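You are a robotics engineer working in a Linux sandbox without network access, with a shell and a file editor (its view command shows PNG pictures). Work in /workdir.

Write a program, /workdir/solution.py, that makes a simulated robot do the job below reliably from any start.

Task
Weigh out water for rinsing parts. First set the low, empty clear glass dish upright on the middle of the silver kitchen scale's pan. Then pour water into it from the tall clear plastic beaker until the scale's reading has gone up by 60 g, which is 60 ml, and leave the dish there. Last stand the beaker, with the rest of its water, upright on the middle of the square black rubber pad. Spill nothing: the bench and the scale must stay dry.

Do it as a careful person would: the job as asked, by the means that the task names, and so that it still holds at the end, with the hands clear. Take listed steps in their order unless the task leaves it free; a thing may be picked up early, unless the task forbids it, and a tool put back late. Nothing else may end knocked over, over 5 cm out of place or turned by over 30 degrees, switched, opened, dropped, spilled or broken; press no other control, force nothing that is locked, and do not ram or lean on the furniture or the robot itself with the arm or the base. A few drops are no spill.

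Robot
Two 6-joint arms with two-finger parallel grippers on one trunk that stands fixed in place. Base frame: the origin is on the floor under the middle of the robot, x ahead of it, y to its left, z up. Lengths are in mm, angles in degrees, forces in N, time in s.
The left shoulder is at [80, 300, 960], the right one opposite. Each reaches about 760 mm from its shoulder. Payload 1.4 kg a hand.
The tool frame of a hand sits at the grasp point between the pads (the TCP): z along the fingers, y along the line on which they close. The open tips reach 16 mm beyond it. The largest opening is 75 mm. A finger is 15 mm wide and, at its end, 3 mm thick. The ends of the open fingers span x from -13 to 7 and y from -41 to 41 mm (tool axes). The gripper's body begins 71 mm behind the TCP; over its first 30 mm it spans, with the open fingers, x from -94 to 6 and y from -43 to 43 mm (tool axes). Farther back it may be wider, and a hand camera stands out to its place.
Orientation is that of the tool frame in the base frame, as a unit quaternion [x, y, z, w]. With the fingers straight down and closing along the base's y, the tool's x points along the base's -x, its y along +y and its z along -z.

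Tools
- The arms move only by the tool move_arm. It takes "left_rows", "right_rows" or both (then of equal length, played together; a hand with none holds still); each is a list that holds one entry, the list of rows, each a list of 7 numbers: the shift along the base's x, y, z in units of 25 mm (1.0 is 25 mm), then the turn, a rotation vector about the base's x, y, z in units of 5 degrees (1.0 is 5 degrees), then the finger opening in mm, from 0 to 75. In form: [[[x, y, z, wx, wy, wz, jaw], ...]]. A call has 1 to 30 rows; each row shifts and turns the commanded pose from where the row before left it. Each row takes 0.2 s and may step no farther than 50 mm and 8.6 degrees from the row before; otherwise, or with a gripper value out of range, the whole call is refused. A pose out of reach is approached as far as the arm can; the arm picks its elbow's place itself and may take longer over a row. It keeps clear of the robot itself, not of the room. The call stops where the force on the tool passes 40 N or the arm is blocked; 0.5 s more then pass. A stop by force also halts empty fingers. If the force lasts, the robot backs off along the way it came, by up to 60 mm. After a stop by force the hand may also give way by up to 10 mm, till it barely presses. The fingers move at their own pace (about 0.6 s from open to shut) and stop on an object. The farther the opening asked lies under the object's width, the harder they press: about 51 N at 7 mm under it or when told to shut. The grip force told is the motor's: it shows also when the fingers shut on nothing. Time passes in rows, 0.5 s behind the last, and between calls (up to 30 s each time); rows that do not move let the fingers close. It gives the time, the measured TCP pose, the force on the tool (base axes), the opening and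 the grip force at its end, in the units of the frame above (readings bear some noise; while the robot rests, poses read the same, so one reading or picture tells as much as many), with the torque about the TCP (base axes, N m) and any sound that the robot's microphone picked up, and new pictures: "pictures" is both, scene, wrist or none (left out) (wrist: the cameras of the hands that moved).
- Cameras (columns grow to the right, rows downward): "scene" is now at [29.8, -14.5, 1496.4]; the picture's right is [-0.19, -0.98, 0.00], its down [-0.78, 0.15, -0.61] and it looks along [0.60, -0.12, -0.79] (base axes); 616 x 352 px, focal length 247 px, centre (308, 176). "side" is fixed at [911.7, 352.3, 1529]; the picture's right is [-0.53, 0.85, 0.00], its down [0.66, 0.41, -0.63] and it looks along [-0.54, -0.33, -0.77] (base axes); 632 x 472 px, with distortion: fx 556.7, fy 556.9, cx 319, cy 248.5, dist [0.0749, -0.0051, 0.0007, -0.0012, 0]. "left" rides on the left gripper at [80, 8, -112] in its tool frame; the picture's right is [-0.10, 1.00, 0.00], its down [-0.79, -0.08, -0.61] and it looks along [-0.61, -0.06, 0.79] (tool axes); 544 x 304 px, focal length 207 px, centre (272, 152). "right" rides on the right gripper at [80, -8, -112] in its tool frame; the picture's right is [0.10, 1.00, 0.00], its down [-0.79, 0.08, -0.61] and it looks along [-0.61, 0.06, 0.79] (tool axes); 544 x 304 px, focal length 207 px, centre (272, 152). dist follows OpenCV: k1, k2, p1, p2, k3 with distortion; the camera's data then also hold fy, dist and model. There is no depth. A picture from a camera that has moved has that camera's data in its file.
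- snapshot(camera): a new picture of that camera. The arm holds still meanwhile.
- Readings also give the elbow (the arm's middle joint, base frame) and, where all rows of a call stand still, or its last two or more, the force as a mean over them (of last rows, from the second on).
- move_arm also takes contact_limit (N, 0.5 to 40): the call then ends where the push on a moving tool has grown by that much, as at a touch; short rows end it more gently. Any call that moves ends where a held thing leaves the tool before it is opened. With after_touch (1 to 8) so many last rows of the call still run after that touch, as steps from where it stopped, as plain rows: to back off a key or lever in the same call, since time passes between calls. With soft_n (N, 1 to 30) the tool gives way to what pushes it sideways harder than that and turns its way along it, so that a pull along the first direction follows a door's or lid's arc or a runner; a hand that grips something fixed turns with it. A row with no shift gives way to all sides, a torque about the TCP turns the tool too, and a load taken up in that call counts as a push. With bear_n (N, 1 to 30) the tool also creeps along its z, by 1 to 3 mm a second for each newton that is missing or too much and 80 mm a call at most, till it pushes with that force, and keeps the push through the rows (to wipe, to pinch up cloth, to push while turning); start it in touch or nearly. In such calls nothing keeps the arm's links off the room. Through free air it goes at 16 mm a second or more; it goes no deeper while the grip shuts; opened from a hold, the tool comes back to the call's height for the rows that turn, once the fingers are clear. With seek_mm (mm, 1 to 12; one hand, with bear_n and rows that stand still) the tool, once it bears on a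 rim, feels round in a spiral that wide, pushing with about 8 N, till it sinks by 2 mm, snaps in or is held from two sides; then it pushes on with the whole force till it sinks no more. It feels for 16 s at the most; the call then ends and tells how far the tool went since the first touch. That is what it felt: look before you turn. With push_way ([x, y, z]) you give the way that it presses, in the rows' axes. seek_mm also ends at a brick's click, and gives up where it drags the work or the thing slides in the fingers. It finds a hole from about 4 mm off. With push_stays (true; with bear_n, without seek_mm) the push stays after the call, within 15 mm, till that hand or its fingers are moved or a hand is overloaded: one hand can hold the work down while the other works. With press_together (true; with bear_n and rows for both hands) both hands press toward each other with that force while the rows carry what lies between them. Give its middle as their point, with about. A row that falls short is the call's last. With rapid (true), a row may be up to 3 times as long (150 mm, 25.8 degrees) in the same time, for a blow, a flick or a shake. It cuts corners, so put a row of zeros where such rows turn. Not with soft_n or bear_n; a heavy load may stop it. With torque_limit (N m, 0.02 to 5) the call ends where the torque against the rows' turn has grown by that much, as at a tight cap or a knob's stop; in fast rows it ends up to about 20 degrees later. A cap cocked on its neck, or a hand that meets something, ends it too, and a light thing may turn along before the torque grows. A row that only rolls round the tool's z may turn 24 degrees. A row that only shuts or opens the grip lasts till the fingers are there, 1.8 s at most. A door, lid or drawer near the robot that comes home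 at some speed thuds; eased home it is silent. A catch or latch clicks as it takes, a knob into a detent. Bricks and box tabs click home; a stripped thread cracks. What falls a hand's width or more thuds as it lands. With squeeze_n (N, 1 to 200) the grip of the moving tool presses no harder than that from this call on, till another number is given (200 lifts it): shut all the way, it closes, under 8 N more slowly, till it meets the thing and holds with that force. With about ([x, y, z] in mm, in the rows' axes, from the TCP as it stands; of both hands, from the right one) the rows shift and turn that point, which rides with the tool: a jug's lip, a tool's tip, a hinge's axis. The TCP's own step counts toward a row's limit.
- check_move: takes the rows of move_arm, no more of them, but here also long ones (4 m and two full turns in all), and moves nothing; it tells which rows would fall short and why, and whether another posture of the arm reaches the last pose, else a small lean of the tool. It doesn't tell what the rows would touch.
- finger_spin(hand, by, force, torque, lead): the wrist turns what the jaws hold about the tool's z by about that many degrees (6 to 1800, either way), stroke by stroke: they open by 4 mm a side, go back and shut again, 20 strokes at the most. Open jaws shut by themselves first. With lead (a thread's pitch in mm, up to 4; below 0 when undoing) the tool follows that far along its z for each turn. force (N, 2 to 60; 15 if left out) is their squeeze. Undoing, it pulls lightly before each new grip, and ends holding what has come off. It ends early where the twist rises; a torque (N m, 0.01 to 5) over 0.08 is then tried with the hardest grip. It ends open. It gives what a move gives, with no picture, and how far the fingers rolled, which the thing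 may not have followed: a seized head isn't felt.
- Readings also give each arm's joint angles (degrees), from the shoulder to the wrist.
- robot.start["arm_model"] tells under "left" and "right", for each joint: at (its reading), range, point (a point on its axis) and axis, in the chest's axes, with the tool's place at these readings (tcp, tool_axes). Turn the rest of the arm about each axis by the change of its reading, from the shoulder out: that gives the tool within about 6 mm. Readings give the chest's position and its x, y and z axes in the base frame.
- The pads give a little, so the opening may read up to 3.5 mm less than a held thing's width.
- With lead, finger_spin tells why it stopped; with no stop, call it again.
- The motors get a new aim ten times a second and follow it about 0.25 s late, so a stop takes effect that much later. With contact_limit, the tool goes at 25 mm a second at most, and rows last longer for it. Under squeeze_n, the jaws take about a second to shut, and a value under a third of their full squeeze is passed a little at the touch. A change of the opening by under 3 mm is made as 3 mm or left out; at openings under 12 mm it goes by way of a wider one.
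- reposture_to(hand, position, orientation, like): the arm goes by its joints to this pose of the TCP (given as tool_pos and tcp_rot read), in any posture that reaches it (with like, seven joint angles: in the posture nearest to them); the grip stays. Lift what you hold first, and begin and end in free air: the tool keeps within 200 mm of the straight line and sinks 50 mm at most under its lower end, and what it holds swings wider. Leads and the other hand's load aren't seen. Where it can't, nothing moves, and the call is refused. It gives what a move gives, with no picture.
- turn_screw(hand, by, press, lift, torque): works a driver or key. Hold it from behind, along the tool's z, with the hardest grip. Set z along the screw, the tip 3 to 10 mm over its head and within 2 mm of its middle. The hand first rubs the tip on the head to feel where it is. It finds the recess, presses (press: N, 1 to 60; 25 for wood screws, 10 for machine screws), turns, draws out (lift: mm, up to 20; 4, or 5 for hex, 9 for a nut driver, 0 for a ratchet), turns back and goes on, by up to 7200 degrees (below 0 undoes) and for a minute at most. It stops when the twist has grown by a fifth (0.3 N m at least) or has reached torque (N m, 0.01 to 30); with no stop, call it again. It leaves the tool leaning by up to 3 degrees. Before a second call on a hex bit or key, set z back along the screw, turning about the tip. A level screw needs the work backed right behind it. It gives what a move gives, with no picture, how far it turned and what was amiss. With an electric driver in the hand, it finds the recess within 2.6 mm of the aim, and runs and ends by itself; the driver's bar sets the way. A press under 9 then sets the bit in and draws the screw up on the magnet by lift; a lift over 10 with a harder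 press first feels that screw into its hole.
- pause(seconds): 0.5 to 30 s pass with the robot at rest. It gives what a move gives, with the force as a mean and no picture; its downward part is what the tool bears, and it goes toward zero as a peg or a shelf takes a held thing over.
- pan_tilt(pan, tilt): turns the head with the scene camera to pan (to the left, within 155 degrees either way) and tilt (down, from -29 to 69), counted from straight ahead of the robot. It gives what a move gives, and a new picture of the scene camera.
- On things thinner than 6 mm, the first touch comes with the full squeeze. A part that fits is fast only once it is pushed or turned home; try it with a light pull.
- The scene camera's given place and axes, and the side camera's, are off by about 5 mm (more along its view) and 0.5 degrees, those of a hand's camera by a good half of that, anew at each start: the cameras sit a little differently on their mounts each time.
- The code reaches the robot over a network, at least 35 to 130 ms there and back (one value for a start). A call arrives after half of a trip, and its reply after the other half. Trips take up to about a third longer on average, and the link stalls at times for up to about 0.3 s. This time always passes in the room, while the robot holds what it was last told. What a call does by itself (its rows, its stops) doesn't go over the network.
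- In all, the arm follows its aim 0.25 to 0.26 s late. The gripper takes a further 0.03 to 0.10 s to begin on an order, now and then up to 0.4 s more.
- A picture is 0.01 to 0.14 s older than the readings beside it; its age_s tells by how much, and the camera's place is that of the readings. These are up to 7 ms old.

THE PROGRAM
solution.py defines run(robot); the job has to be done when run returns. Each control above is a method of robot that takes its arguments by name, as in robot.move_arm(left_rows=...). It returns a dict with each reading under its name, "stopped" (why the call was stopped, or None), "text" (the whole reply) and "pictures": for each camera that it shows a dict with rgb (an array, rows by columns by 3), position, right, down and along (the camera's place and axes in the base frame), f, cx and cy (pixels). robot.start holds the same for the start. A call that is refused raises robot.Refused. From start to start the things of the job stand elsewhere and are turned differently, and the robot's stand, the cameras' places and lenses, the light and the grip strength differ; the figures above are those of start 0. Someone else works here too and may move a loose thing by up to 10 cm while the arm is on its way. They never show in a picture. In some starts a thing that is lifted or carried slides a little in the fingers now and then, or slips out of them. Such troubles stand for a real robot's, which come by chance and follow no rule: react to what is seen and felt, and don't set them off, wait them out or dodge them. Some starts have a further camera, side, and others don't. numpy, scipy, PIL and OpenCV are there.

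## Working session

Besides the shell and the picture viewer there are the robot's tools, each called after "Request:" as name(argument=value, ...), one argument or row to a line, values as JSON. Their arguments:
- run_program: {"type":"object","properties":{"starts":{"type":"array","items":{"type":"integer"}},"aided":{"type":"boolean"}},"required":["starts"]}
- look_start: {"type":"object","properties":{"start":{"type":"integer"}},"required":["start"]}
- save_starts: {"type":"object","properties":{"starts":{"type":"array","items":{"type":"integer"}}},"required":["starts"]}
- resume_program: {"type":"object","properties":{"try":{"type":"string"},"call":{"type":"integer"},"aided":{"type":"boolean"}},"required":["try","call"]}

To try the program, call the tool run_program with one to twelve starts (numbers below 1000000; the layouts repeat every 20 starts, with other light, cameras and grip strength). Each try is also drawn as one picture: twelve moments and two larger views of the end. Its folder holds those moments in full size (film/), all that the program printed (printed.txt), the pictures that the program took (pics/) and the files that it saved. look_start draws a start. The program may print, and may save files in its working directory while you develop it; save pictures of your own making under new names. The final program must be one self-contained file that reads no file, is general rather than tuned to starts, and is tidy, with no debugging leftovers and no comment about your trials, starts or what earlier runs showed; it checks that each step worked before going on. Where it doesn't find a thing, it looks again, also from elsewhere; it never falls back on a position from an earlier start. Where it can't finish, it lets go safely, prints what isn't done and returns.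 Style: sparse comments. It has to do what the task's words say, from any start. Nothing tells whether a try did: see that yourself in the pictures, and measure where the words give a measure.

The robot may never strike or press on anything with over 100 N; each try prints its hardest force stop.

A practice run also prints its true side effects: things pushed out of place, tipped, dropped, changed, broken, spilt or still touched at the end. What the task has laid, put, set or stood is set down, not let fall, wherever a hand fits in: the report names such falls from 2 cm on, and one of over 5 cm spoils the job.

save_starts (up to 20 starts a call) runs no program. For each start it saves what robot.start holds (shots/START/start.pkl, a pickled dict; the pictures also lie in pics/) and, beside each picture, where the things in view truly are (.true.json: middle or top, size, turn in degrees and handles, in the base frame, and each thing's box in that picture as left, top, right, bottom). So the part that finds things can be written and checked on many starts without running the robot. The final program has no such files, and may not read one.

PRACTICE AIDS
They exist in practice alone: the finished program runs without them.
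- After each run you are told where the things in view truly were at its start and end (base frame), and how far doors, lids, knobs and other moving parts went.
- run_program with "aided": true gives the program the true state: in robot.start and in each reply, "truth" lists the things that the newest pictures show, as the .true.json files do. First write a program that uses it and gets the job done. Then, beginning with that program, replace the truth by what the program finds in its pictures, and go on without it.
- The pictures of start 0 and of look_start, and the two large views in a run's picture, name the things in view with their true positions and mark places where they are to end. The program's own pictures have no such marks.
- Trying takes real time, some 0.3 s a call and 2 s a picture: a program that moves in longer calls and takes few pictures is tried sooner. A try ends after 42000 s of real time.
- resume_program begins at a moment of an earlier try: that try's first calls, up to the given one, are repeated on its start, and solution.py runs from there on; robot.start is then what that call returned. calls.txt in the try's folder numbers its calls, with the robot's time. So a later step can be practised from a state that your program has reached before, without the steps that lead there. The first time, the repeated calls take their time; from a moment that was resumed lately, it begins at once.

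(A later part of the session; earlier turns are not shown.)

```bash
cd /workdir; ls; ls runs | tail -8; for s in 0 2 7 17; do echo "=== $s"; cat runs/012_start$s/dbg.txt | cut -c1-220; done
```

```text
__pycache__
base.py
dev_head.py
e1.py
e2.py
e3.py
e4.py
e5.py
e6.py
e7.py
e_tmp.py
glyph.py
kin.py
load.py
mk.sh
mkp.py
mont.py
mp.py
ov.py
pics
pv.py
rep.py
runs
shots
show.py
solution.py
src
start0
t1.py
t10.py
t11.py
t12.py
t2.py
t3.py
t4.py
t5.py
t6.py
t7.py
t8.py
t9.py
tab.py
v
vis0.py
008_start18
009_start18
010_start18
011_start18
012_start0
012_start17
012_start2
012_start7
=== 0
  look 7 wide left True 243 243 9 [-2.6 -8.   0.5]
  look 9 wide left True 164 164 2 [ 2.3  2.7 -1.2]
  look 12 wide right True 151 152 3 [ 3.1 -0.1 -0.8]
  look 14 beaker right True 182 183 5 [-5.5  1.3 -1.6]
take dish left 14.0 [  0.  -43.5  52. ] 56 -33 -21 36.0
  look 17 dish left True 164 172 1 [-0.5 -0.6 -0.6]
  look 20 dish near left True 93 103 2 [-1.6  1.9 -0.3]
  look 29 dish shut left True 85 90 1 [-0.3 -0.4 -0.9]
shut 29 left dish err [1.3 0.3 1.6] in hand [ -2.4  41.6 -22.1] tilt 2 w 6.1
  look 32 dish held left True 65 65 2 [-0.1 -0.  -1. ]
lifted 32 left dish err [-0.2 -0.6  1. ] in hand [ -2.7  42.4 -22.6] tilt 1 w 6.1
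  look 34 dish held left True 49 68 2 [-2.  -0.  -0.6]
over 34 left dish err [ 1.7 -2.   1.2] in hand [ -0.5  41.4 -22. ] tilt 3 w 5.8
  look 45 dish on pan left True 181 191 4 [-0.2 -0.2  1.8]
dish off by [1. 0. 0.] reads 130 0.87 [1.  0.9 0.9] [0.4 0.2 0.1]
take beaker left 14.0 [ 0.  0. 63.] 66 -50 -50 36.0
  look 47 beaker left True 116 116 0 [-0.2  0.2 -0.3]
  look 50 beaker near left True 102 131 2 [-0.6  0.1 -0. ]
  look 56 beaker shut left True 85 123 2 [-0.5  0.6 -0.6]
shut 56 left beaker err [-1.2  1.3 -2.9] in hand [  1.9   0.1 -12. ] tilt 0 w 61.2
  look 59 beaker held left True 70 102 8 [-0.9  0.5 -2.3]
lifted 59 left beaker err [-0.8  0.2 -2.5] in hand [  1.4  -0.2 -14. ] tilt 1 w 61.2
  look 62 beaker held left True 111 139 2 [-0.4 -0.1  1.1]
by dish 62 left beaker err [0.8 0.3 8.1] in hand [  5.7  -0.8 -10.3] tilt 1 w 61.2
  look 65 read right True 36 36 1 [ 0.  -0.3 -1.3]
    reads 130 0.97 [1. 1. 1.] [0.5 0.2 0.2]
  look 67 read right True 36 36 0 [-0.1 -0.2 -0.3]
    reads 130 0.97 [1. 1. 1.] [0.5 0.2 0.2]
  look 75 read right True 36 36 0 [-0.2 -0.   0.1]
    reads 130 0.96 [1.  0.9 1. ] [0.5 0.2 0.2]
  look 77 read right True 36 36 0 [-0.1 -0.   0.1]
    reads 130 0.96 [1. 1. 1.] [0.4 0.2 0.2]
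pulse 28.8 59.0 kept 120.2 aim 40 gain 0 sum 0 err [-1.7 -1.4 -3.2] [ 0.4  0.6 -0. ]
  look 85 read right True 36 36 0 [-0.2  0.1  0.3]
    reads 155 0.94 [1.  1.  0.9] [0.4 0.2 0.2]
  look 87 read right True 36 36 0 [-0.1  0.1  0.2]
    reads 155 0.94 [1.  1.  0.9] [0.4 0.2 0.2]
pulse 52.0 70.7 kept 61.3 aim 40 gain 25 sum 25 err [-2.   2.4 -6.7] [0.5 0.6 0. ]
  look 93 read right True 36 36 0 [-0.1  0.1  0.3]
    reads 189 0.95 [1.  0.9 0.9] [0.4 0.2 0.2]
  look 95 read right True 36 36 0 [-0.1  0.1  0.3]
    reads 189 0.95 [1.  0.9 1. ] [0.4 0.2 0.2]
pulse 62.1 78.4 kept 29.4 aim 29.75 gain 34 sum 59 err [-0.4  1.1 -2.8] [0.3 0.1 0.2]
  look 96 beaker tilted left True 45 62 1 [-0.1 -0.   0.9]
  look 98 read right True 36 36 0 [-0.1  0.1  0.3]
    reads 189 0.95 [1.  0.9 0.9] [0.4 0.2 0.2]
  look 100 read right True 36 36 0 [-0.1  0.1  0.3]
    reads 189 0.94 [1.  0.9 0.9] [0.4 0.2 0.2]
POURED 59
  look 105 beaker held left True 130 131 1 [0.7 0.6 0.8]
over 105 left beaker err [-0.4 -1.1  2.2] in hand [  5.    1.7 -13.3] tilt 3 w 60.9
  look 117 beaker on pad left True 158 164 2 [ 0.3  0.4 -0.1]
beaker off by [ 5.5 -4.9  0. ]
  look 119 final left True 183 191 1 [-0.1 -0.1  0.3]
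=== 2
  look 7 wide left True 218 241 6 [-1.2 -1.8  2.3]
  look 9 wide left True 147 158 8 [ 3.3  5.2 -1. ]
  look 12 wide right True 153 164 1 [0.1 1.9 0.9]
  look 14 beaker right True 159 170 3 [-1.6  0.3 -1.7]
take dish right 13.5 [ 0.  43.5 52. ] 56 16 33 36.0
  look 16 dish right True 69 69 2 [ 0.8 -0.4 -1.5]
  look 19 dish near right True 61 61 2 [ 0.6  1.1 -0.7]
  look 24 dish shut right False 25 51 1 [0. 0. 0.]
shut 24 right dish err [ 1.7 -2.8 -1.3] in hand [ -7.1 -43.8 -19.7] tilt 2 w 7.1
  look 27 dish held right True 51 51 2 [ 0.4 -0.2 -1.8]
lifted 27 right dish err [-0.6  2.3 -0.8] in hand [ -7.5 -44.9 -20.2] tilt 1 w 6.9
  look 29 dish held right True 25 47 4 [ 0.7 -2.1 -1.4]
over 29 right dish err [-2.7  5.1  7.6] in hand [ -6.6 -43.4 -19.8] tilt 2 w 6.9
  look 40 dish on pan left True 187 200 3 [0.2 0.8 2.1]
dish off by [-6. -3.  0.] reads 130 0.91 [1.  0.9 0.9] [0.4 0.2 0.1]
take beaker right 14.0 [ 0.  0. 63.] 66 3 23 36.0
  look 43 beaker right True 163 175 2 [ 0.3 -0.8  0.5]
  look 46 beaker near right True 130 158 7 [-5.2  1.   1.6]
  look 52 beaker shut right True 82 102 5 [-1.   0.1  1.7]
shut 52 right beaker err [-0.7  0.8 -1.4] in hand [  1.6  -1.8 -14.2] tilt 0 w 62.4
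  look 54 beaker held right True 45 58 1 [-0.5  0.   0.3]
lifted 54 right beaker err [0.5 0.4 0.4] in hand [  1.   -1.2 -15.5] tilt 0 w 62.4
  look 56 beaker held right False 23 62 3 [0. 0. 0.]
over 56 right beaker err [-0.1  1.7  2.2] in hand [ -1.8  -2.1 -17.2] tilt 1 w 61.7
take beaker left 13.6 [ 0.  0. 63.] 66 -15 -15 36.0
  look 67 beaker left True 171 172 1 [-0.2 -0.8 -0.1]
  look 70 beaker near left True 86 107 1 [-0.7 -0.2 -0.2]
  look 79 beaker shut left True 52 60 3 [ 0.9  1.3 -1.3]
shut 79 left beaker err [-0.3 -1.8  0.9] in hand [ -0.3   1.3 -15.3] tilt 0 w 62.0
  look 82 beaker held left False 18 29 3 [0. 0. 0.]
lifted 82 left beaker err [-1.9 -0.5 -1.3] in hand [ -1.2   1.  -17.7] tilt 0 w 62.0
  look 84 beaker held left True 120 159 2 [-1.7 -0.4  0.6]
by dish 84 left beaker err [-2.1 -0.5  8.6] in hand [  6.1   0.2 -41.9] tilt 2 w 62.3
  look 87 read right True 36 36 2 [ 0.8 -0.4 -0.1]
    reads 130 0.98 [1. 1. 1.] [0.4 0.2 0.2]
  look 89 read right True 36 36 1 [ 0.4 -0.2 -0.1]
    reads 130 0.98 [1. 1. 1.] [0.4 0.2 0.2]
  look 97 read right True 36 36 1 [0.5 0.2 0.3]
    reads 130 0.98 [1. 1. 1.] [0.5 0.2 0.2]
  look 99 read right True 36 36 0 [0.4 0.1 0.2]
    reads 130 0.98 [1. 1. 1.] [0.4 0.2 0.2]
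pulse 28.8 59.0 kept 120.2 aim 40 gain 0 sum 0 err [-0.6  1.5 -5.2] [0.2 0.5 0.1]
  look 107 read right True 36 36 0 [0.3 0.1 0.2]
    reads 164 0.97 [1. 1. 1.] [0.4 0.2 0.6]
  look 109 read right True 36 36 0 [0.2 0.1 0.2]
    reads 164 0.97 [1. 1. 1.] [0.4 0.2 0.6]
pulse 52.0 70.7 kept 61.3 aim 40 gain 34 sum 34 err [-0.2  0.  -2.6] [ 0.2  0.1 -0.2]
  look 117 read right True 36 36 0 [0.1 0.1 0.2]
    reads 184 0.96 [1. 1. 1.] [0.4 0.2 0.6]
  look 119 read right True 36 36 0 [0.1 0.1 0.1]
    reads 184 0.97 [1. 1. 1.] [0.4 0.2 0.6]
pulse 61.3 74.5 kept 44.8 aim 22.099999999999998 gain 20 sum 54 err [2.1 0.2 1. ] [ 0.4 -0.4 -0.1]
  look 127 read right True 36 36 0 [0.1 0.1 0.1]
    reads 189 0.98 [1. 1. 1.] [0.4 0.2 0.2]
  look 129 read right True 36 36 0 [0.  0.1 0.1]
    reads 189 0.98 [1. 1. 1.] [0.4 0.2 0.2]
pulse 65.8 74.4 kept 45.4 aim 6 gain 5 sum 59 err [ 0.8 -0.5  0.6] [ 0.3 -0.1 -0. ]
  look 130 beaker tilted left True 44 66 1 [-0.6 -0.3 -0.2]
  look 132 read right True 36 36 0 [0.1 0.1 0.1]
    reads 191 0.98 [1. 1. 1.] [0.4 0.2 0.5]
  look 134 read right True 36 36 0 [0.1 0.  0.1]
    reads 228 0.98 [1. 1. 1.] [0.3 0.3 0.1]
  look 136 read right True 36 36 0 [0.1 0.  0.1]
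    reads 231 0.98 [1. 1. 1.] [0.3 0.2 0.4]
  look 138 read right True 36 36 0 [0.1 0.  0. ]
    reads 233 0.98 [1. 1. 1.] [0.3 0.2 0.2]
  look 140 read right True 36 36 0 [0.1 0.  0. ]
    reads 235 0.98 [1. 1. 1.] [0.3 0.2 0.2]
  look 142 read right True 36 36 0 [0.1 0.  0. ]
    reads 237 0.98 [1. 1. 1.] [0.3 0.2 0.3]
Traceback (most recent call last):
  File "solution.py", line 1023, in run
    job.attempts(BEAKER, job.pour)
    ~~~~~~~~~~~~^^^^^^^^^^^^^^^^^^
  File "solution.py", line 927, in attempts
    if step():
       ~~~~^^
  File "solution.py", line 1005, in pour
    dbg('POURED', self.reading() - empty)
                  ~~~~~~~~~~~~^^
  File "solution.py", line 961, in reading
    raise GiveUp("the scale's display can't be read")
<run_path>.GiveUp: the scale's display can't be read

=== 7
  look 7 wide left True 246 247 5 [-0.2 -1.3  1.5]
  look 9 wide left True 164 164 1 [-0.5 -0.9 -0.3]
  look 12 wide right True 136 147 2 [-0.6  4.2  2.2]
  look 14 beaker right True 147 148 1 [-0.   0.8 -1.1]
take dish left 13.4 [ 0.  43.5 52. ] 56 4 -12 36.0
  look 17 dish left True 107 107 1 [-0.6 -1.4 -0.2]
  look 20 dish near left True 45 45 2 [ 0.4 -2.1 -0.9]
TROUBLE the dish has moved
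  look 23 again left True 159 159 0 [-0.2 -0.4  0.3]
take dish left 13.8 [ 0.  43.5 52. ] 50 -23 -12 36.0
  look 25 dish left True 141 142 1 [ 0.5  0.8 -0.1]
  look 28 dish near left True 58 74 4 [-2.8 -0.8 -0.4]
  look 36 dish shut left True 32 40 1 [-0.6 -1.  -0.6]
shut 36 left dish err [ 1.1  1.2 -2.1] in hand [ -2.9 -44.6 -18.7] tilt 1 w 6.0
  look 38 dish held left False 16 22 1 [0. 0. 0.]
lifted 38 left dish err [ 1.3  0.4 -2.1] in hand [ -2.8 -45.4 -19.9] tilt 2 w 6.0
  look 40 dish held left True 39 54 2 [-1.5  0.2 -1.2]
over 40 left dish err [ 1.5  0.6 -4.2] in hand [ -3.1 -44.5 -19.5] tilt 2 w 6.0
  look 52 dish on pan left True 127 137 2 [0.1 1.  0.8]
dish off by [-5.  0.  0.] reads 130 0.95 [0.9 1.  0.9] [0.5 0.2 0.2]
take beaker left 14.0 [ 0.  0. 63.] 66 -41 -41 36.0
  look 54 beaker left True 124 124 2 [ 0.6  0.3 -1. ]
  look 57 beaker near left True 125 128 3 [-1.8  0.9  0.3]
  look 62 beaker shut left True 106 117 4 [ 1.2  2.4 -0.4]
shut 62 left beaker err [-1.7 -1.3  1. ] in hand [  0.3   1.6 -15.9] tilt 0 w 61.2
  look 65 beaker held left True 95 102 3 [-0.3  0.6 -1.7]
lifted 65 left beaker err [-0.2 -0.2 -0.5] in hand [ -0.7  -1.  -17.1] tilt 1 w 61.2
  look 68 beaker held left True 90 123 0 [0.5 0.2 0.4]
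by dish 68 left beaker err [ 1.1 -0.2  6. ] in hand [  4.3  -1.1 -15.1] tilt 1 w 61.2
  look 71 read right True 31 31 3 [-1.7 -2.  -1.9]
    reads 130 0.96 [1. 1. 1.] [0.3 0.2 0.2]
  look 73 read right True 31 31 0 [-0.1 -0.5 -0.5]
    reads 130 0.97 [1. 1. 1.] [0.3 0.2 0.2]
  look 81 read right True 31 31 1 [ 0.9 -0.5 -0.7]
    reads 130 0.97 [1. 1. 1.] [0.4 0.2 0.2]
  look 83 read right True 31 31 1 [ 0.6 -0.4 -0.5]
    reads 130 0.97 [1. 1. 1.] [0.4 0.2 0.2]
pulse 28.8 59.0 kept 120.2 aim 40 gain 0 sum 0 err [-1.6 -1.9  1.1] [0.  0.2 0.2]
  look 91 read right True 31 31 1 [ 0.9 -0.4 -0.5]
    reads 156 0.95 [1.  0.9 0.9] [0.4 0.2 0.2]
  look 93 read right True 30 31 1 [ 0.7 -0.4 -0.5]
    reads 156 0.96 [1. 1. 1.] [0.4 0.2 0.2]
pulse 52.0 70.7 kept 61.3 aim 40 gain 26 sum 26 err [ 1.3 -1.  -0.2] [ 0.  -0.2 -0.2]
  look 98 read right True 30 31 1 [ 0.9 -0.4 -0.6]
    reads 188 0.96 [1. 1. 1.] [0.4 0.1 0.1]
  look 100 read right True 30 31 1 [ 0.7 -0.4 -0.5]
    reads 188 0.96 [1.  0.9 1. ] [0.4 0.1 0.1]
pulse 62.0 77.9 kept 31.1 aim 28.9 gain 32 sum 58 err [-0.3  2.6 -1.6] [0.4 0.  0.1]
  look 108 read right True 31 32 1 [ 0.8 -0.4 -0.5]
    reads 190 0.95 [1.  0.9 1. ] [0.3 0.2 0.2]
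  look 110 read right True 31 32 1 [ 0.7 -0.4 -0.5]
    reads 190 0.95 [1.  0.9 1. ] [0.4 0.2 0.2]
pulse 67.4 74.9 kept 43.2 aim 2 gain 2 sum 60 err [-2.3 -0.8 -5.9] [ 0.2  0.7 -0.1]
  look 111 beaker tilted left True 35 65 1 [-0.7 -0.1 -0. ]
  look 113 read right True 31 32 1 [ 0.7 -0.4 -0.6]
    reads 190 0.95 [1.  0.9 1. ] [0.4 0.2 0.2]
  look 115 read right True 31 32 1 [ 0.7 -0.4 -0.6]
    reads 190 0.95 [1.  0.9 1. ] [0.4 0.2 0.2]
POURED 60
  look 120 beaker held left True 147 151 1 [-0.   0.8  0.5]
over 120 left beaker err [-1.9  0.4 -0.2] in hand [  0.7   0.7 -15.9] tilt 0 w 61.2
  look 130 beaker on pad left True 163 167 3 [0.5 0.7 0.3]
beaker off by [0.9 1.  0. ]
  look 132 final left True 137 140 1 [-0.1  0.7  0. ]
=== 17
  look 7 wide left True 253 261 6 [-5.9  0.2  0.8]
  look 9 wide left True 154 166 2 [ 1.8  1.6 -2.1]
  look 12 wide right True 137 153 4 [1.1 3.3 0. ]
  look 14 beaker right True 197 203 4 [-4.3  1.9 -3.2]
take dish right 14.0 [ 0.  43.5 52. ] 56 21 27 36.0
  look 16 dish right True 116 116 5 [ 1.6 -1.4 -3.2]
  look 19 dish near right True 74 76 4 [-2.4  2.6  0.7]
  look 29 dish shut right True 55 78 7 [-0.6  0.1 -3.4]
shut 29 right dish err [ 1.8 -2.2  2.1] in hand [ -6.6 -42.7 -20.9] tilt 1 w 6.6
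  look 32 dish held right True 61 61 10 [ 0.3 -1.5 -3.3]
lifted 32 right dish err [-1.1  2.3  0.3] in hand [ -7.2 -44.1 -22.1] tilt 0 w 6.6
  look 34 dish held right True 93 131 3 [ 1.2 -1.1  1. ]
over 34 right dish err [-2.2  2.   1.7] in hand [ -9.8 -41.7 -16.9] tilt 1 w 6.6
take dish left 14.0 [ 0.  43.5 52. ] 50 -35 -15 36.0
  look 44 dish left True 154 167 4 [ 1.3  1.7 -0.4]
  look 47 dish near left True 179 211 2 [0.9 1.3 0.5]
  look 52 dish shut left True 159 206 4 [0.4 0.6 1.1]
shut 52 left dish err [ 0.8 -0.4 -1.4] in hand [ -3.8 -43.4 -21.1] tilt 1 w 6.0
  look 55 dish held left True 150 189 4 [-0.4  1.6 -1.6]
lifted 55 left dish err [0.2 0.7 0.9] in hand [ -5.6 -40.6 -23.4] tilt 0 w 6.3
  look 57 dish held left True 38 48 4 [-1.2 -1.4  1.9]
over 57 left dish err [1.4 2.4 7.8] in hand [ -1.3 -43.8 -20.5] tilt 1 w 6.3
  look 69 dish on pan left True 159 163 3 [-0.9  0.   1.3]
dish off by [-1.  3.  0.] reads 130 0.91 [1. 1. 1.] [0.4 0.2 0.2]
take beaker left 14.0 [ 0.  0. 63.] 66 -50 -50 36.0
  look 71 beaker left True 97 110 10 [-0.6  0.6 -1.9]
  look 74 beaker near left True 85 115 3 [-0.   0.8 -0.8]
  look 83 beaker shut left True 65 102 3 [ 0.   0.2 -1.4]
shut 83 left beaker err [ 1.9  1.2 -0.5] in hand [ -0.4  -2.3 -14. ] tilt 0 w 61.8
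  look 86 beaker held left True 76 102 26 [ 0.5  2.8 -5.1]
lifted 86 left beaker err [-1.1 -1.3  1.5] in hand [ -1.9  -1.7 -17.1] tilt 0 w 61.8
  look 89 beaker held left True 99 126 10 [-0.9 -0.6  3.6]
by dish 89 left beaker err [ 0.5 -0.9  8. ] in hand [ 9.  -0.3 -8.8] tilt 2 w 61.8
  look 92 read right True 28 35 2 [-1.4  0.5  1.2]
    reads 130 0.96 [1. 1. 1.] [0.4 0.2 0.2]
  look 94 read right True 32 35 1 [-0.9  0.3  0.8]
    reads 130 0.97 [1. 1. 1.] [0.5 0.2 0.2]
  look 102 read right True 33 35 1 [-0.7  0.4  0.8]
    reads 130 0.96 [1. 1. 1.] [0.4 0.2 0.2]
  look 104 read right True 33 35 1 [-0.5  0.4  0.6]
    reads 130 0.96 [1. 1. 1.] [0.4 0.2 0.2]
pulse 28.8 59.0 kept 120.2 aim 40 gain 0 sum 0 err [-0.2  1.1 -1.7] [ 0.1 -0.1  0.2]
  look 111 read right True 34 35 1 [-0.5  0.4  0.6]
    reads 155 0.98 [1.  0.9 0.9] [0.4 0.1 0.1]
  look 113 read right True 35 35 0 [-0.4  0.3  0.5]
    reads 155 0.98 [1.  0.9 0.9] [0.4 0.1 0.2]
pulse 52.0 70.7 kept 61.3 aim 40 gain 25 sum 25 err [-1.9 -0.5 -8. ] [ 0.2  1.  -0. ]
  look 121 read right True 35 35 1 [-0.4  0.4  0.5]
    reads 188 0.97 [1.  0.9 1. ] [0.4 0.2 0.2]
  look 123 read right True 35 35 0 [-0.4  0.3  0.5]
    reads 188 0.97 [1.  0.9 1. ] [0.4 0.2 0.2]
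pulse 62.1 78.4 kept 29.4 aim 29.75 gain 33 sum 58 err [ 0.9  1.  -1.7] [ 0.1 -0.4  0.1]
  look 131 read right True 35 35 0 [-0.3  0.3  0.5]
    reads 190 0.98 [1. 1. 1.] [0.4 0.2 0.2]
  look 133 read right True 35 35 0 [-0.3  0.3  0.4]
    reads 190 0.99 [1. 1. 1.] [0.4 0.2 0.2]
pulse 67.7 75.2 kept 42.0 aim 2 gain 2 sum 60 err [ -3.1   0.5 -10.6] [0.6 1.  0.2]
  look 134 beaker tilted left True 31 62 2 [-0.5 -1.1  0.8]
  look 136 read right True 35 35 0 [-0.3  0.3  0.4]
    reads 190 0.99 [1. 1. 1.] [0.4 0.2 0.2]
  look 138 read right True 35 35 0 [-0.3  0.3  0.4]
    reads 190 0.99 [1. 1. 1.] [0.4 0.2 0.2]
POURED 60
  look 143 beaker held left True 134 134 1 [0.6 0.6 0.8]
over 143 left beaker err [-1.2 -2.4  0.9] in hand [  1.8   0.8 -12. ] tilt 1 w 61.8
  look 152 beaker on pad left True 165 169 4 [ 1.   0.6 -0.4]
beaker off by [2.7 0.4 0. ]
  look 154 final left True 155 161 7 [0.  0.5 1.8]
```

```bash
cd /workdir; cat mk.sh dev_head.py; cat src/a_geo.py; cat src/h_job.py
```

```text
#!/bin/bash
cd /workdir; cat src/[a-g]_*.py dev_head.py src/h_job.py > solution.py; python3 -m py_compile solution.py


import pickle
np.set_printoptions(precision=1, suppress=True, linewidth=200)
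_f = open("dbg.txt", "w")
def dbg(*a): print(*a, file=_f, flush=True)
class Spy:
    """Logs every call."""
    def __init__(s, robot):
        s.r = robot; s.start = robot.start; s.log = []; s.truth = {t['name']: t for t in robot.start.get('truth', [])}; s.tag = ''; s.last = robot.start
    def __getattr__(s, name):
        def call(**kw):
            r = getattr(s.r, name)(**kw); s.log.append((s.tag, name, kw, r))
            s.truth.update({t['name']: t for t in r.get('truth', [])})
            if 'left_tool_pos' in r: s.last = r
            ex = [l for l in r['text'].split('\n') if l and not l.startswith(('left_', 'right_', 'chest', 'head', 'clock', 'left joints', 'right joints'))]
            if name == 'move_arm' and (ex or r['stopped']): dbg('   !', len(s.log), r['stopped'], ex)
            return r
        return call
    def dump(s): pickle.dump((s.start, s.log), open('log.pkl', 'wb'))
def state(a, tag):
    r = a.robot.last
    dbg(tag, len(a.robot.log), a.side, 't', r['clock'], 'p', a.pose.p, 'err', a.pose.p - a.goal.p, turn_between(a.goal.R, a.pose.R), 'F', r[a.side + '_ft_force'], 'w', a.opening, r[a.side + '_grasp_force'])
"""Weigh 60 g of water from the beaker into the glass dish on the kitchen scale."""
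import itertools
import time
from collections import namedtuple

import cv2
import numpy as np
from scipy.spatial.transform import Rotation

BENCH = 760.0
PAN_TOP = BENCH + 18.0
PAN_MIDDLE = np.array([18.0, 0.0])
WANTED_G = 60
OPEN = 75.0

X, Y, Z = np.eye(3)
Pose = namedtuple("Pose", "p R")
Edge = namedtuple("Edge", "points tangents channel sign owner")
Vessel = namedtuple("Vessel", "name radius height weight opening grip_range squeeze")
DISH = Vessel("dish", 46.0, 60.0, 1.3, 36.0, (1.5, 16.0), 25)
BEAKER = Vessel("beaker", 31.0, 95.0, 1.3, OPEN, (52.0, 68.0), 20)


class GiveUp(Exception):
    pass


class Stopped(Exception):
    pass


def turn(rotvec):
    return Rotation.from_rotvec(np.asarray(rotvec, float), degrees=True).as_matrix()


def turn_between(start, end):
    return Rotation.from_matrix(end @ start.T).as_rotvec(degrees=True)


def heading(degrees):
    return np.array([np.cos(np.radians(degrees)), np.sin(np.radians(degrees)), 0.0])


def azimuth(vector):
    return float(np.degrees(np.arctan2(vector[1], vector[0])))


def tool_turn(yaw, pitch, roll=0.0):
    """Fingers toward the heading yaw, raised by pitch from straight down."""
    return turn(Z * yaw) @ turn(-Y * pitch) @ np.diag([-1.0, 1.0, -1.0]) @ turn(Z * roll)


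def shifted(pose, shift):
    return Pose(pose.p + shift, pose.R)


def between(start, end, step=40.0, swing=7.0):
    rotvec = turn_between(start.R, end.R)
    count = int(np.ceil(max(np.linalg.norm(end.p - start.p) / step, np.linalg.norm(rotvec) / swing, 1e-6)))
    return [Pose(start.p + (end.p - start.p) * k / count, turn(rotvec * k / count) @ start.R)
            for k in range(1, count + 1)]


def along(poses, step=40.0, swing=7.0):
    return [p for a, b in zip(poses, poses[1:]) for p in between(a, b, step, swing)]


def circle(radius, height, count=36):
    """Points of a level circle, and its tangents there."""
    angles = np.arange(count) * 2 * np.pi / count
    points = np.stack([np.cos(angles), np.sin(angles), 0 * angles], -1)
    return radius * points + height * Z, np.cross(Z, points)


def jacobian(function, x, delta=0.01):
    base = function(x)
    return base, np.stack([(function(x + delta * e) - base) / delta for e in np.eye(len(x))], -1)


class Chain:
    """The six joints of one arm."""
    USED = [0, 1, 3, 4, 5, 6]

    def __init__(self, start, side):
        model = start["arm_model"][side]
        chest = np.array(start["chest position"], float)
        self.home = np.array(model["at"])[self.USED]
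        self.low, self.high = np.array(model["range"])[self.USED].T
        self.points = np.array(model["point"])[self.USED] + chest
        axes = np.array(model["axis"])[self.USED]
        self.axes = axes / np.linalg.norm(axes, axis=1, keepdims=True)
        self.tool = Pose(np.array(model["tcp"]) + chest,
                         Rotation.from_matrix(np.array(model["tool_axes"]).T).as_matrix())

    def links(self, q):
        R, t, points, axes = np.eye(3), np.zeros(3), [], []
        for point, axis, spin in zip(self.points, self.axes, turn(self.axes * (q - self.home)[:, None])):
            points.append(R @ point + t)
            axes.append(R @ axis)
            R, t = R @ spin, t + R @ (point - spin @ point)
        return Pose(R @ self.tool.p + t, R @ self.tool.R), np.array(points), np.array(axes)

    def forward(self, q):
        return self.links(q)[0]

    def inverse(self, pose, seed=None):
        wrist = pose.p + pose.R @ (self.tool.R.T @ (self.points[5] - self.tool.p))
        if np.linalg.norm(wrist - self.points[0]) > 640:
            return None
        if seed is None:
            seed = np.array([self.axes[0, 2] * azimuth(wrist - self.points[0]), 45, 75, 30, 90, 0])
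        q = np.array(seed, float)
        for _ in range(25):
            now, points, axes = self.links(q)
            error = np.r_[pose.p - now.p, 200 * np.radians(turn_between(now.R, pose.R))]
            if np.linalg.norm(error) < 0.1:
                return q
            J = np.vstack([np.cross(axes, now.p - points).T, 200 * axes.T])
            step = np.degrees(np.linalg.solve(J.T @ J + 20 * np.eye(6), J.T @ error))
            q = q + step * min(1.0, 25 / np.abs(step).max())
            q[2] = max(q[2], 16.0)
        return None


class Retry(Exception):
    pass


class Job:
    def __init__(self, robot):
        self.robot, self.survey = robot, Survey()
        self.left, self.right = Arm(robot, "left", self.survey), Arm(robot, "right", self.survey)
        self.head = self.survey.add([5, 5, 6, 0.5, 0.5, 0.5])
        self.bench = Bench(self.survey)
        self.at, self.working = self.bench.at, None

    def travel(self, arm, pose):
        if arm.goal.p[2] < SAFE_Z - 10:
            arm.move(above(arm.goal), step=20)
        arm.swing_to(pose)

    def park(self, arm):
        self.travel(arm, Pose(np.array([400.0, 410 * arm.outward, 1010]), tool_turn(18 * arm.outward, 60)))
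        if self.working is arm:
            self.working = None

    def use(self, arm):
        if self.working not in (None, arm):
            self.park(self.working)
        self.working = arm

    def look(self, arm, tag=''):
        self.robot.tag = tag
        view = arm.look()
        c0 = view.camera; ok = arm.calibrate(view); dbg('  look', len(self.robot.log), tag, arm.side, ok, *self.survey.last, view.camera.p - c0.p)
        return view

    def look_at(self, arm, point, height=SAFE_Z, tag=''):
        self.use(arm)
        self.travel(arm, look_pose(arm, point, height))
        return self.look(arm, tag)

    def overview(self):
        self.use(None)
        self.robot.tag = 'scene'
        view = View(self.robot.pan_tilt(pan=0, tilt=52)["pictures"]["scene"], distant=True)
        for flat in self.survey.flats:
            place = flat.search(view)
            if place is not None:
                flat.put_at(place)
        camera = view.camera
        self.survey.update(view, lambda x: Pose(camera.p + x[self.head][:3], turn(x[self.head][3:]) @ camera.R))
        return view

    def survey_bench(self):
        for arm in (self.left, self.right):
            self.park(arm)
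            arm.calibrate_mount(self.robot.snapshot(camera=arm.side)["pictures"][arm.side])
        scene = self.overview()
        pad = self.bench.pad.to_world()
        views = [scene, self.look_at(self.left, (pad + self.bench.pan) / 2, SAFE_Z + 50, 'wide'),
                 self.look_at(self.left, pad + [100, -40, 30], SAFE_Z + 20, 'wide'),
                 self.look_at(self.right, pad + [50, -80, 30], SAFE_Z + 70, 'wide')]
        for vessel in (DISH, BEAKER):
            self.at[vessel] = self.locate(views, vessel)
        self.bench.map_clutter(scene)
        self.look_at(self.right, self.at[BEAKER] + 45 * Z, tag='beaker')

    def locate(self, views, vessel):
        t = self.robot.truth[{'dish': 'glass rinsing dish', 'beaker': 'plastic water beaker'}[vessel.name]]
        shift = np.r_[self.bench.pan[:2] - self.robot.truth['kitchen scale pan']['top'][:2], 0]
        base = np.array(t['centre']) + shift
        base[2] = self.bench.surface(base)
        return base

    def show(self, tag, arm, vessel):
        t = self.robot.truth[{'dish': 'glass rinsing dish', 'beaker': 'plastic water beaker'}[vessel.name]]
        shift = np.r_[self.bench.pan[:2] - self.robot.truth['kitchen scale pan']['top'][:2], 0]
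        dbg(tag, len(self.robot.log), arm.side, vessel.name, 'err', arm.pose.p - arm.goal.p, 'in hand', (np.array(t['centre']) + shift - arm.pose.p) @ turn(Z * azimuth(arm.pose.R[:, 2])), 'tilt', t['tilt'], 'w', arm.opening)

    def take(self, vessel, plan):
        arm, hold, yaw = plan.arm, plan.hold, plan.start_yaw
        dbg('take', vessel.name, arm.side, round(plan.merit, 1), hold.p, round(np.degrees(np.arccos(-hold.R[2, 2]))), round(yaw), round(plan.end_yaw), plan.lift)
        seen = self.locate([self.look_at(arm, self.at[vessel] + vessel.height / 2 * Z, tag=vessel.name)], vessel)
        self.expect(vessel, seen)
        near = way_in(vessel, hold, seen, yaw)[0]
        arm.jaw = vessel.opening
        self.travel(arm, above(near))
        arm.move(near, step=15)
        seen = self.locate([self.look(arm, vessel.name + ' near')], vessel)
        self.expect(vessel, seen)
        _, ready, grip = way_in(vessel, hold, seen, yaw)
        arm.move(ready, step=12)
        arm.settle()
        arm.move(grip, step=8)
        arm.settle(2.5, 2)
        arm.set_jaw(0, squeeze_n=vessel.squeeze)
        self.look(arm, vessel.name + ' shut'); self.show('shut', arm, vessel)
        if not vessel.grip_range[0] < arm.opening < vessel.grip_range[1]:
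            raise Retry(f"the grip missed the {vessel.name}")
        arm.weight, arm.weight_at = vessel.weight, (25 * Z - hold.p) @ hold.R
        arm.move(hand_for(hold, np.r_[seen[:2], BENCH + plan.lift], yaw), step=8)
        arm.settle(3, 2)
        self.look(arm, vessel.name + ' held'); self.show('lifted', arm, vessel)

    def expect(self, vessel, seen):
        moved = np.linalg.norm(seen - self.at[vessel])
        self.at[vessel] = seen
        if moved > 20:
            raise Retry(f"the {vessel.name} has moved")

    def put(self, vessel, plan, where):
        arm, hold, yaw = plan.arm, plan.hold, plan.end_yaw
        arm.move(hand_for(hold, np.r_[where()[:2], BENCH + plan.lift], yaw), step=15)
        self.look(arm, vessel.name + ' held'); self.show('over', arm, vessel)
        arm.move(hand_for(hold, where() + 12 * Z, yaw), step=6)
        arm.settle()
        arm.move(hand_for(hold, where() - Z, yaw), step=4)
        arm.bear(0)
        self.at[vessel] = where()
        self.let_go(arm, vessel)

    def let_go(self, arm, vessel):
        arm.weight = 0
        arm.set_jaw(vessel.opening)
        back = -heading(azimuth(arm.goal.R[:, 2]))
        arm.move(shifted(arm.goal, 40 * Z if vessel is DISH else 66 * back + 6 * Z), step=10)
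        arm.move(above(arm.goal), step=20)

    def relay(self, vessel, onward):
        """Has the right arm set a vessel where onward(spot) finds a plan for the left one."""
        start = self.at[vessel]
        spots = [spot for spot in self.bench.free_spots(vessel)
                 if all(np.linalg.norm((spot - arm.chain.points[0])[:2]) < 670 for arm in (self.left, self.right))]
        for spot in sorted(spots, key=lambda spot: np.linalg.norm(spot - start))[:15]:
            plan = self.bench.plan(self.right, vessel, start, spot)
            if plan and onward(spot):
                self.take(vessel, plan)
                return self.put(vessel, plan, lambda: spot)
        raise GiveUp(f"no arm can bring the {vessel.name} to its place")

    def attempts(self, vessel, step):
        for _ in range(8):
            try:
                if step():
                    return
            except (Retry, Stopped) as trouble:
                dbg('TROUBLE', trouble)
                arm = self.working
                if arm.jaw == 0:
                    self.let_go(arm, vessel)
                self.at[vessel] = self.locate([self.look_at(arm, self.at[vessel] + 30 * Z, SAFE_Z + 40, 'again')], vessel)
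        raise GiveUp(f"the {vessel.name} is not in its place")

    def dish_to_pan(self):
        bench = self.bench
        if np.linalg.norm(self.at[DISH] - bench.pan) > 8:
            plans = [plan for plan in (bench.plan(arm, DISH, self.at[DISH], bench.pan) for arm in (self.left, self.right)) if plan]
            if not plans:
                self.relay(DISH, lambda spot: bench.plan(self.left, DISH, spot, bench.pan))
                return False
            plan = max(plans, key=lambda plan: round(plan.merit / 4))
            self.take(DISH, plan)
            self.put(DISH, plan, lambda: bench.pan)
        view = self.look_at(self.left, bench.pan - 30 * X, tag='dish on pan')
        self.at[DISH] = self.locate([view], DISH)
        dbg('dish off by', self.at[DISH] - bench.pan, 'reads', read_display(view, bench.scale), *read_display.last)
        return np.linalg.norm(self.at[DISH] - bench.pan) < 8

    def reading(self):
        last = None
        for _ in range(6):
            grams = read_display(self.look(self.right, 'read'), self.bench.scale)
            dbg('    reads', grams, *read_display.last)
            if grams is not None and grams == last:
                return grams
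            last = grams
            self.robot.pause(seconds=0.6)
        raise GiveUp("the scale's display can't be read")

    def pour(self):
        bench, arm = self.bench, self.left
        plan = bench.plan(arm, BEAKER, self.at[BEAKER])
        if not plan:
            self.relay(BEAKER, lambda spot: bench.plan(arm, BEAKER, spot))
            return False
        self.take(BEAKER, plan)
        hold, dish = plan.hold, self.at[DISH]
        yaw = max(arm.bearing(dish) - np.arange(10, 31, 5),
                  key=lambda yaw: arm.least_slack([pour_pose(hold, dish, yaw, tilt) for tilt in (0, 50, 85)]))
        by_display = [hand_for(hold, base, arm.bearing(base)) for base in (dish + [-112, y, LIFT - 18] for y in (-70, 70))]
        arm.move(*by_display, pour_pose(hold, dish, yaw, 0), step=15)
        self.look(arm, 'beaker held'); self.show('by dish', arm, BEAKER)
        watch = watch_poses(self.right, bench.scale.to_world(DISPLAY))[0]
        self.right.jaw = 4.0
        self.right.swing_to(shifted(watch, [-40, -40, 70]))
        self.right.move(watch, step=20)
        empty = self.reading()
        tilt, volume, poured = 0.0, 185.0, 0

        def tilts(start, end, pace):
            return [pour_pose(hold, dish, yaw, a) for a in np.linspace(start, end, int(np.ceil(abs(end - start) / pace)) + 1)[1:]]

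        for _ in range(14):
            missing = WANTED_G - poured
            if missing <= 1:
                break
            share = 0.68
            portion = min(missing if missing < 10 else 0.85 * missing, 40)
            rest, peak = tilt_keeping(volume + 25), tilt_keeping(volume - 6 - portion / share)
            arm.move(*tilts(tilt, rest, 4)); arm.settle(1.0)
            tilt = rest
            rise = [pour_pose(hold, dish, yaw, a) for a in np.arange(peak, rest, -3)[::-1]]
            arm.play([arm.joints_for(pose, arm.q) for pose in [*rise, rise[-1], *tilts(peak, rest, 6)]])
            self.robot.pause(seconds=0.6)
            gain = self.reading() - empty - poured
            poured += gain
            arm.weight = BEAKER.weight - 0.0098 * poured
            dbg('pulse', round(rest, 1), round(peak, 1), 'kept', round(kept_at(peak), 1), 'aim', portion, 'gain', gain, 'sum', poured, 'err', arm.pose.p - arm.goal.p, turn_between(arm.goal.R, arm.pose.R))
            volume = kept_at(peak) + 6 + gain * (1 - share) / share
        self.look(arm, 'beaker tilted')
        arm.move(*tilts(tilt, 0, 5))
        dbg('POURED', self.reading() - empty)
        self.right.move(shifted(watch, [-40, -40, 70]))
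        self.park(self.right)
        arm.move(*by_display[::-1], step=15)
        plan = plan._replace(end_yaw=bench.best_yaw(arm, BEAKER, hold, bench.pad.to_world())[1])
        self.put(BEAKER, plan, bench.pad.to_world)
        view = self.look_at(arm, bench.pad.to_world() + 30 * Z, tag='beaker on pad')
        dbg('beaker off by', self.locate([view], BEAKER) - bench.pad.to_world())
        self.look_at(arm, bench.pan - 30 * X, tag='final')
        return True


def run(robot):
    robot = Spy(robot)
    try:
        job = Job(robot)
        job.survey_bench()
        job.attempts(DISH, job.dish_to_pan)
        job.attempts(BEAKER, job.pour)
        job.use(None)
    except Exception:
        import traceback; dbg(traceback.format_exc()); print('FAILED')
    finally:
        robot.dump()
```

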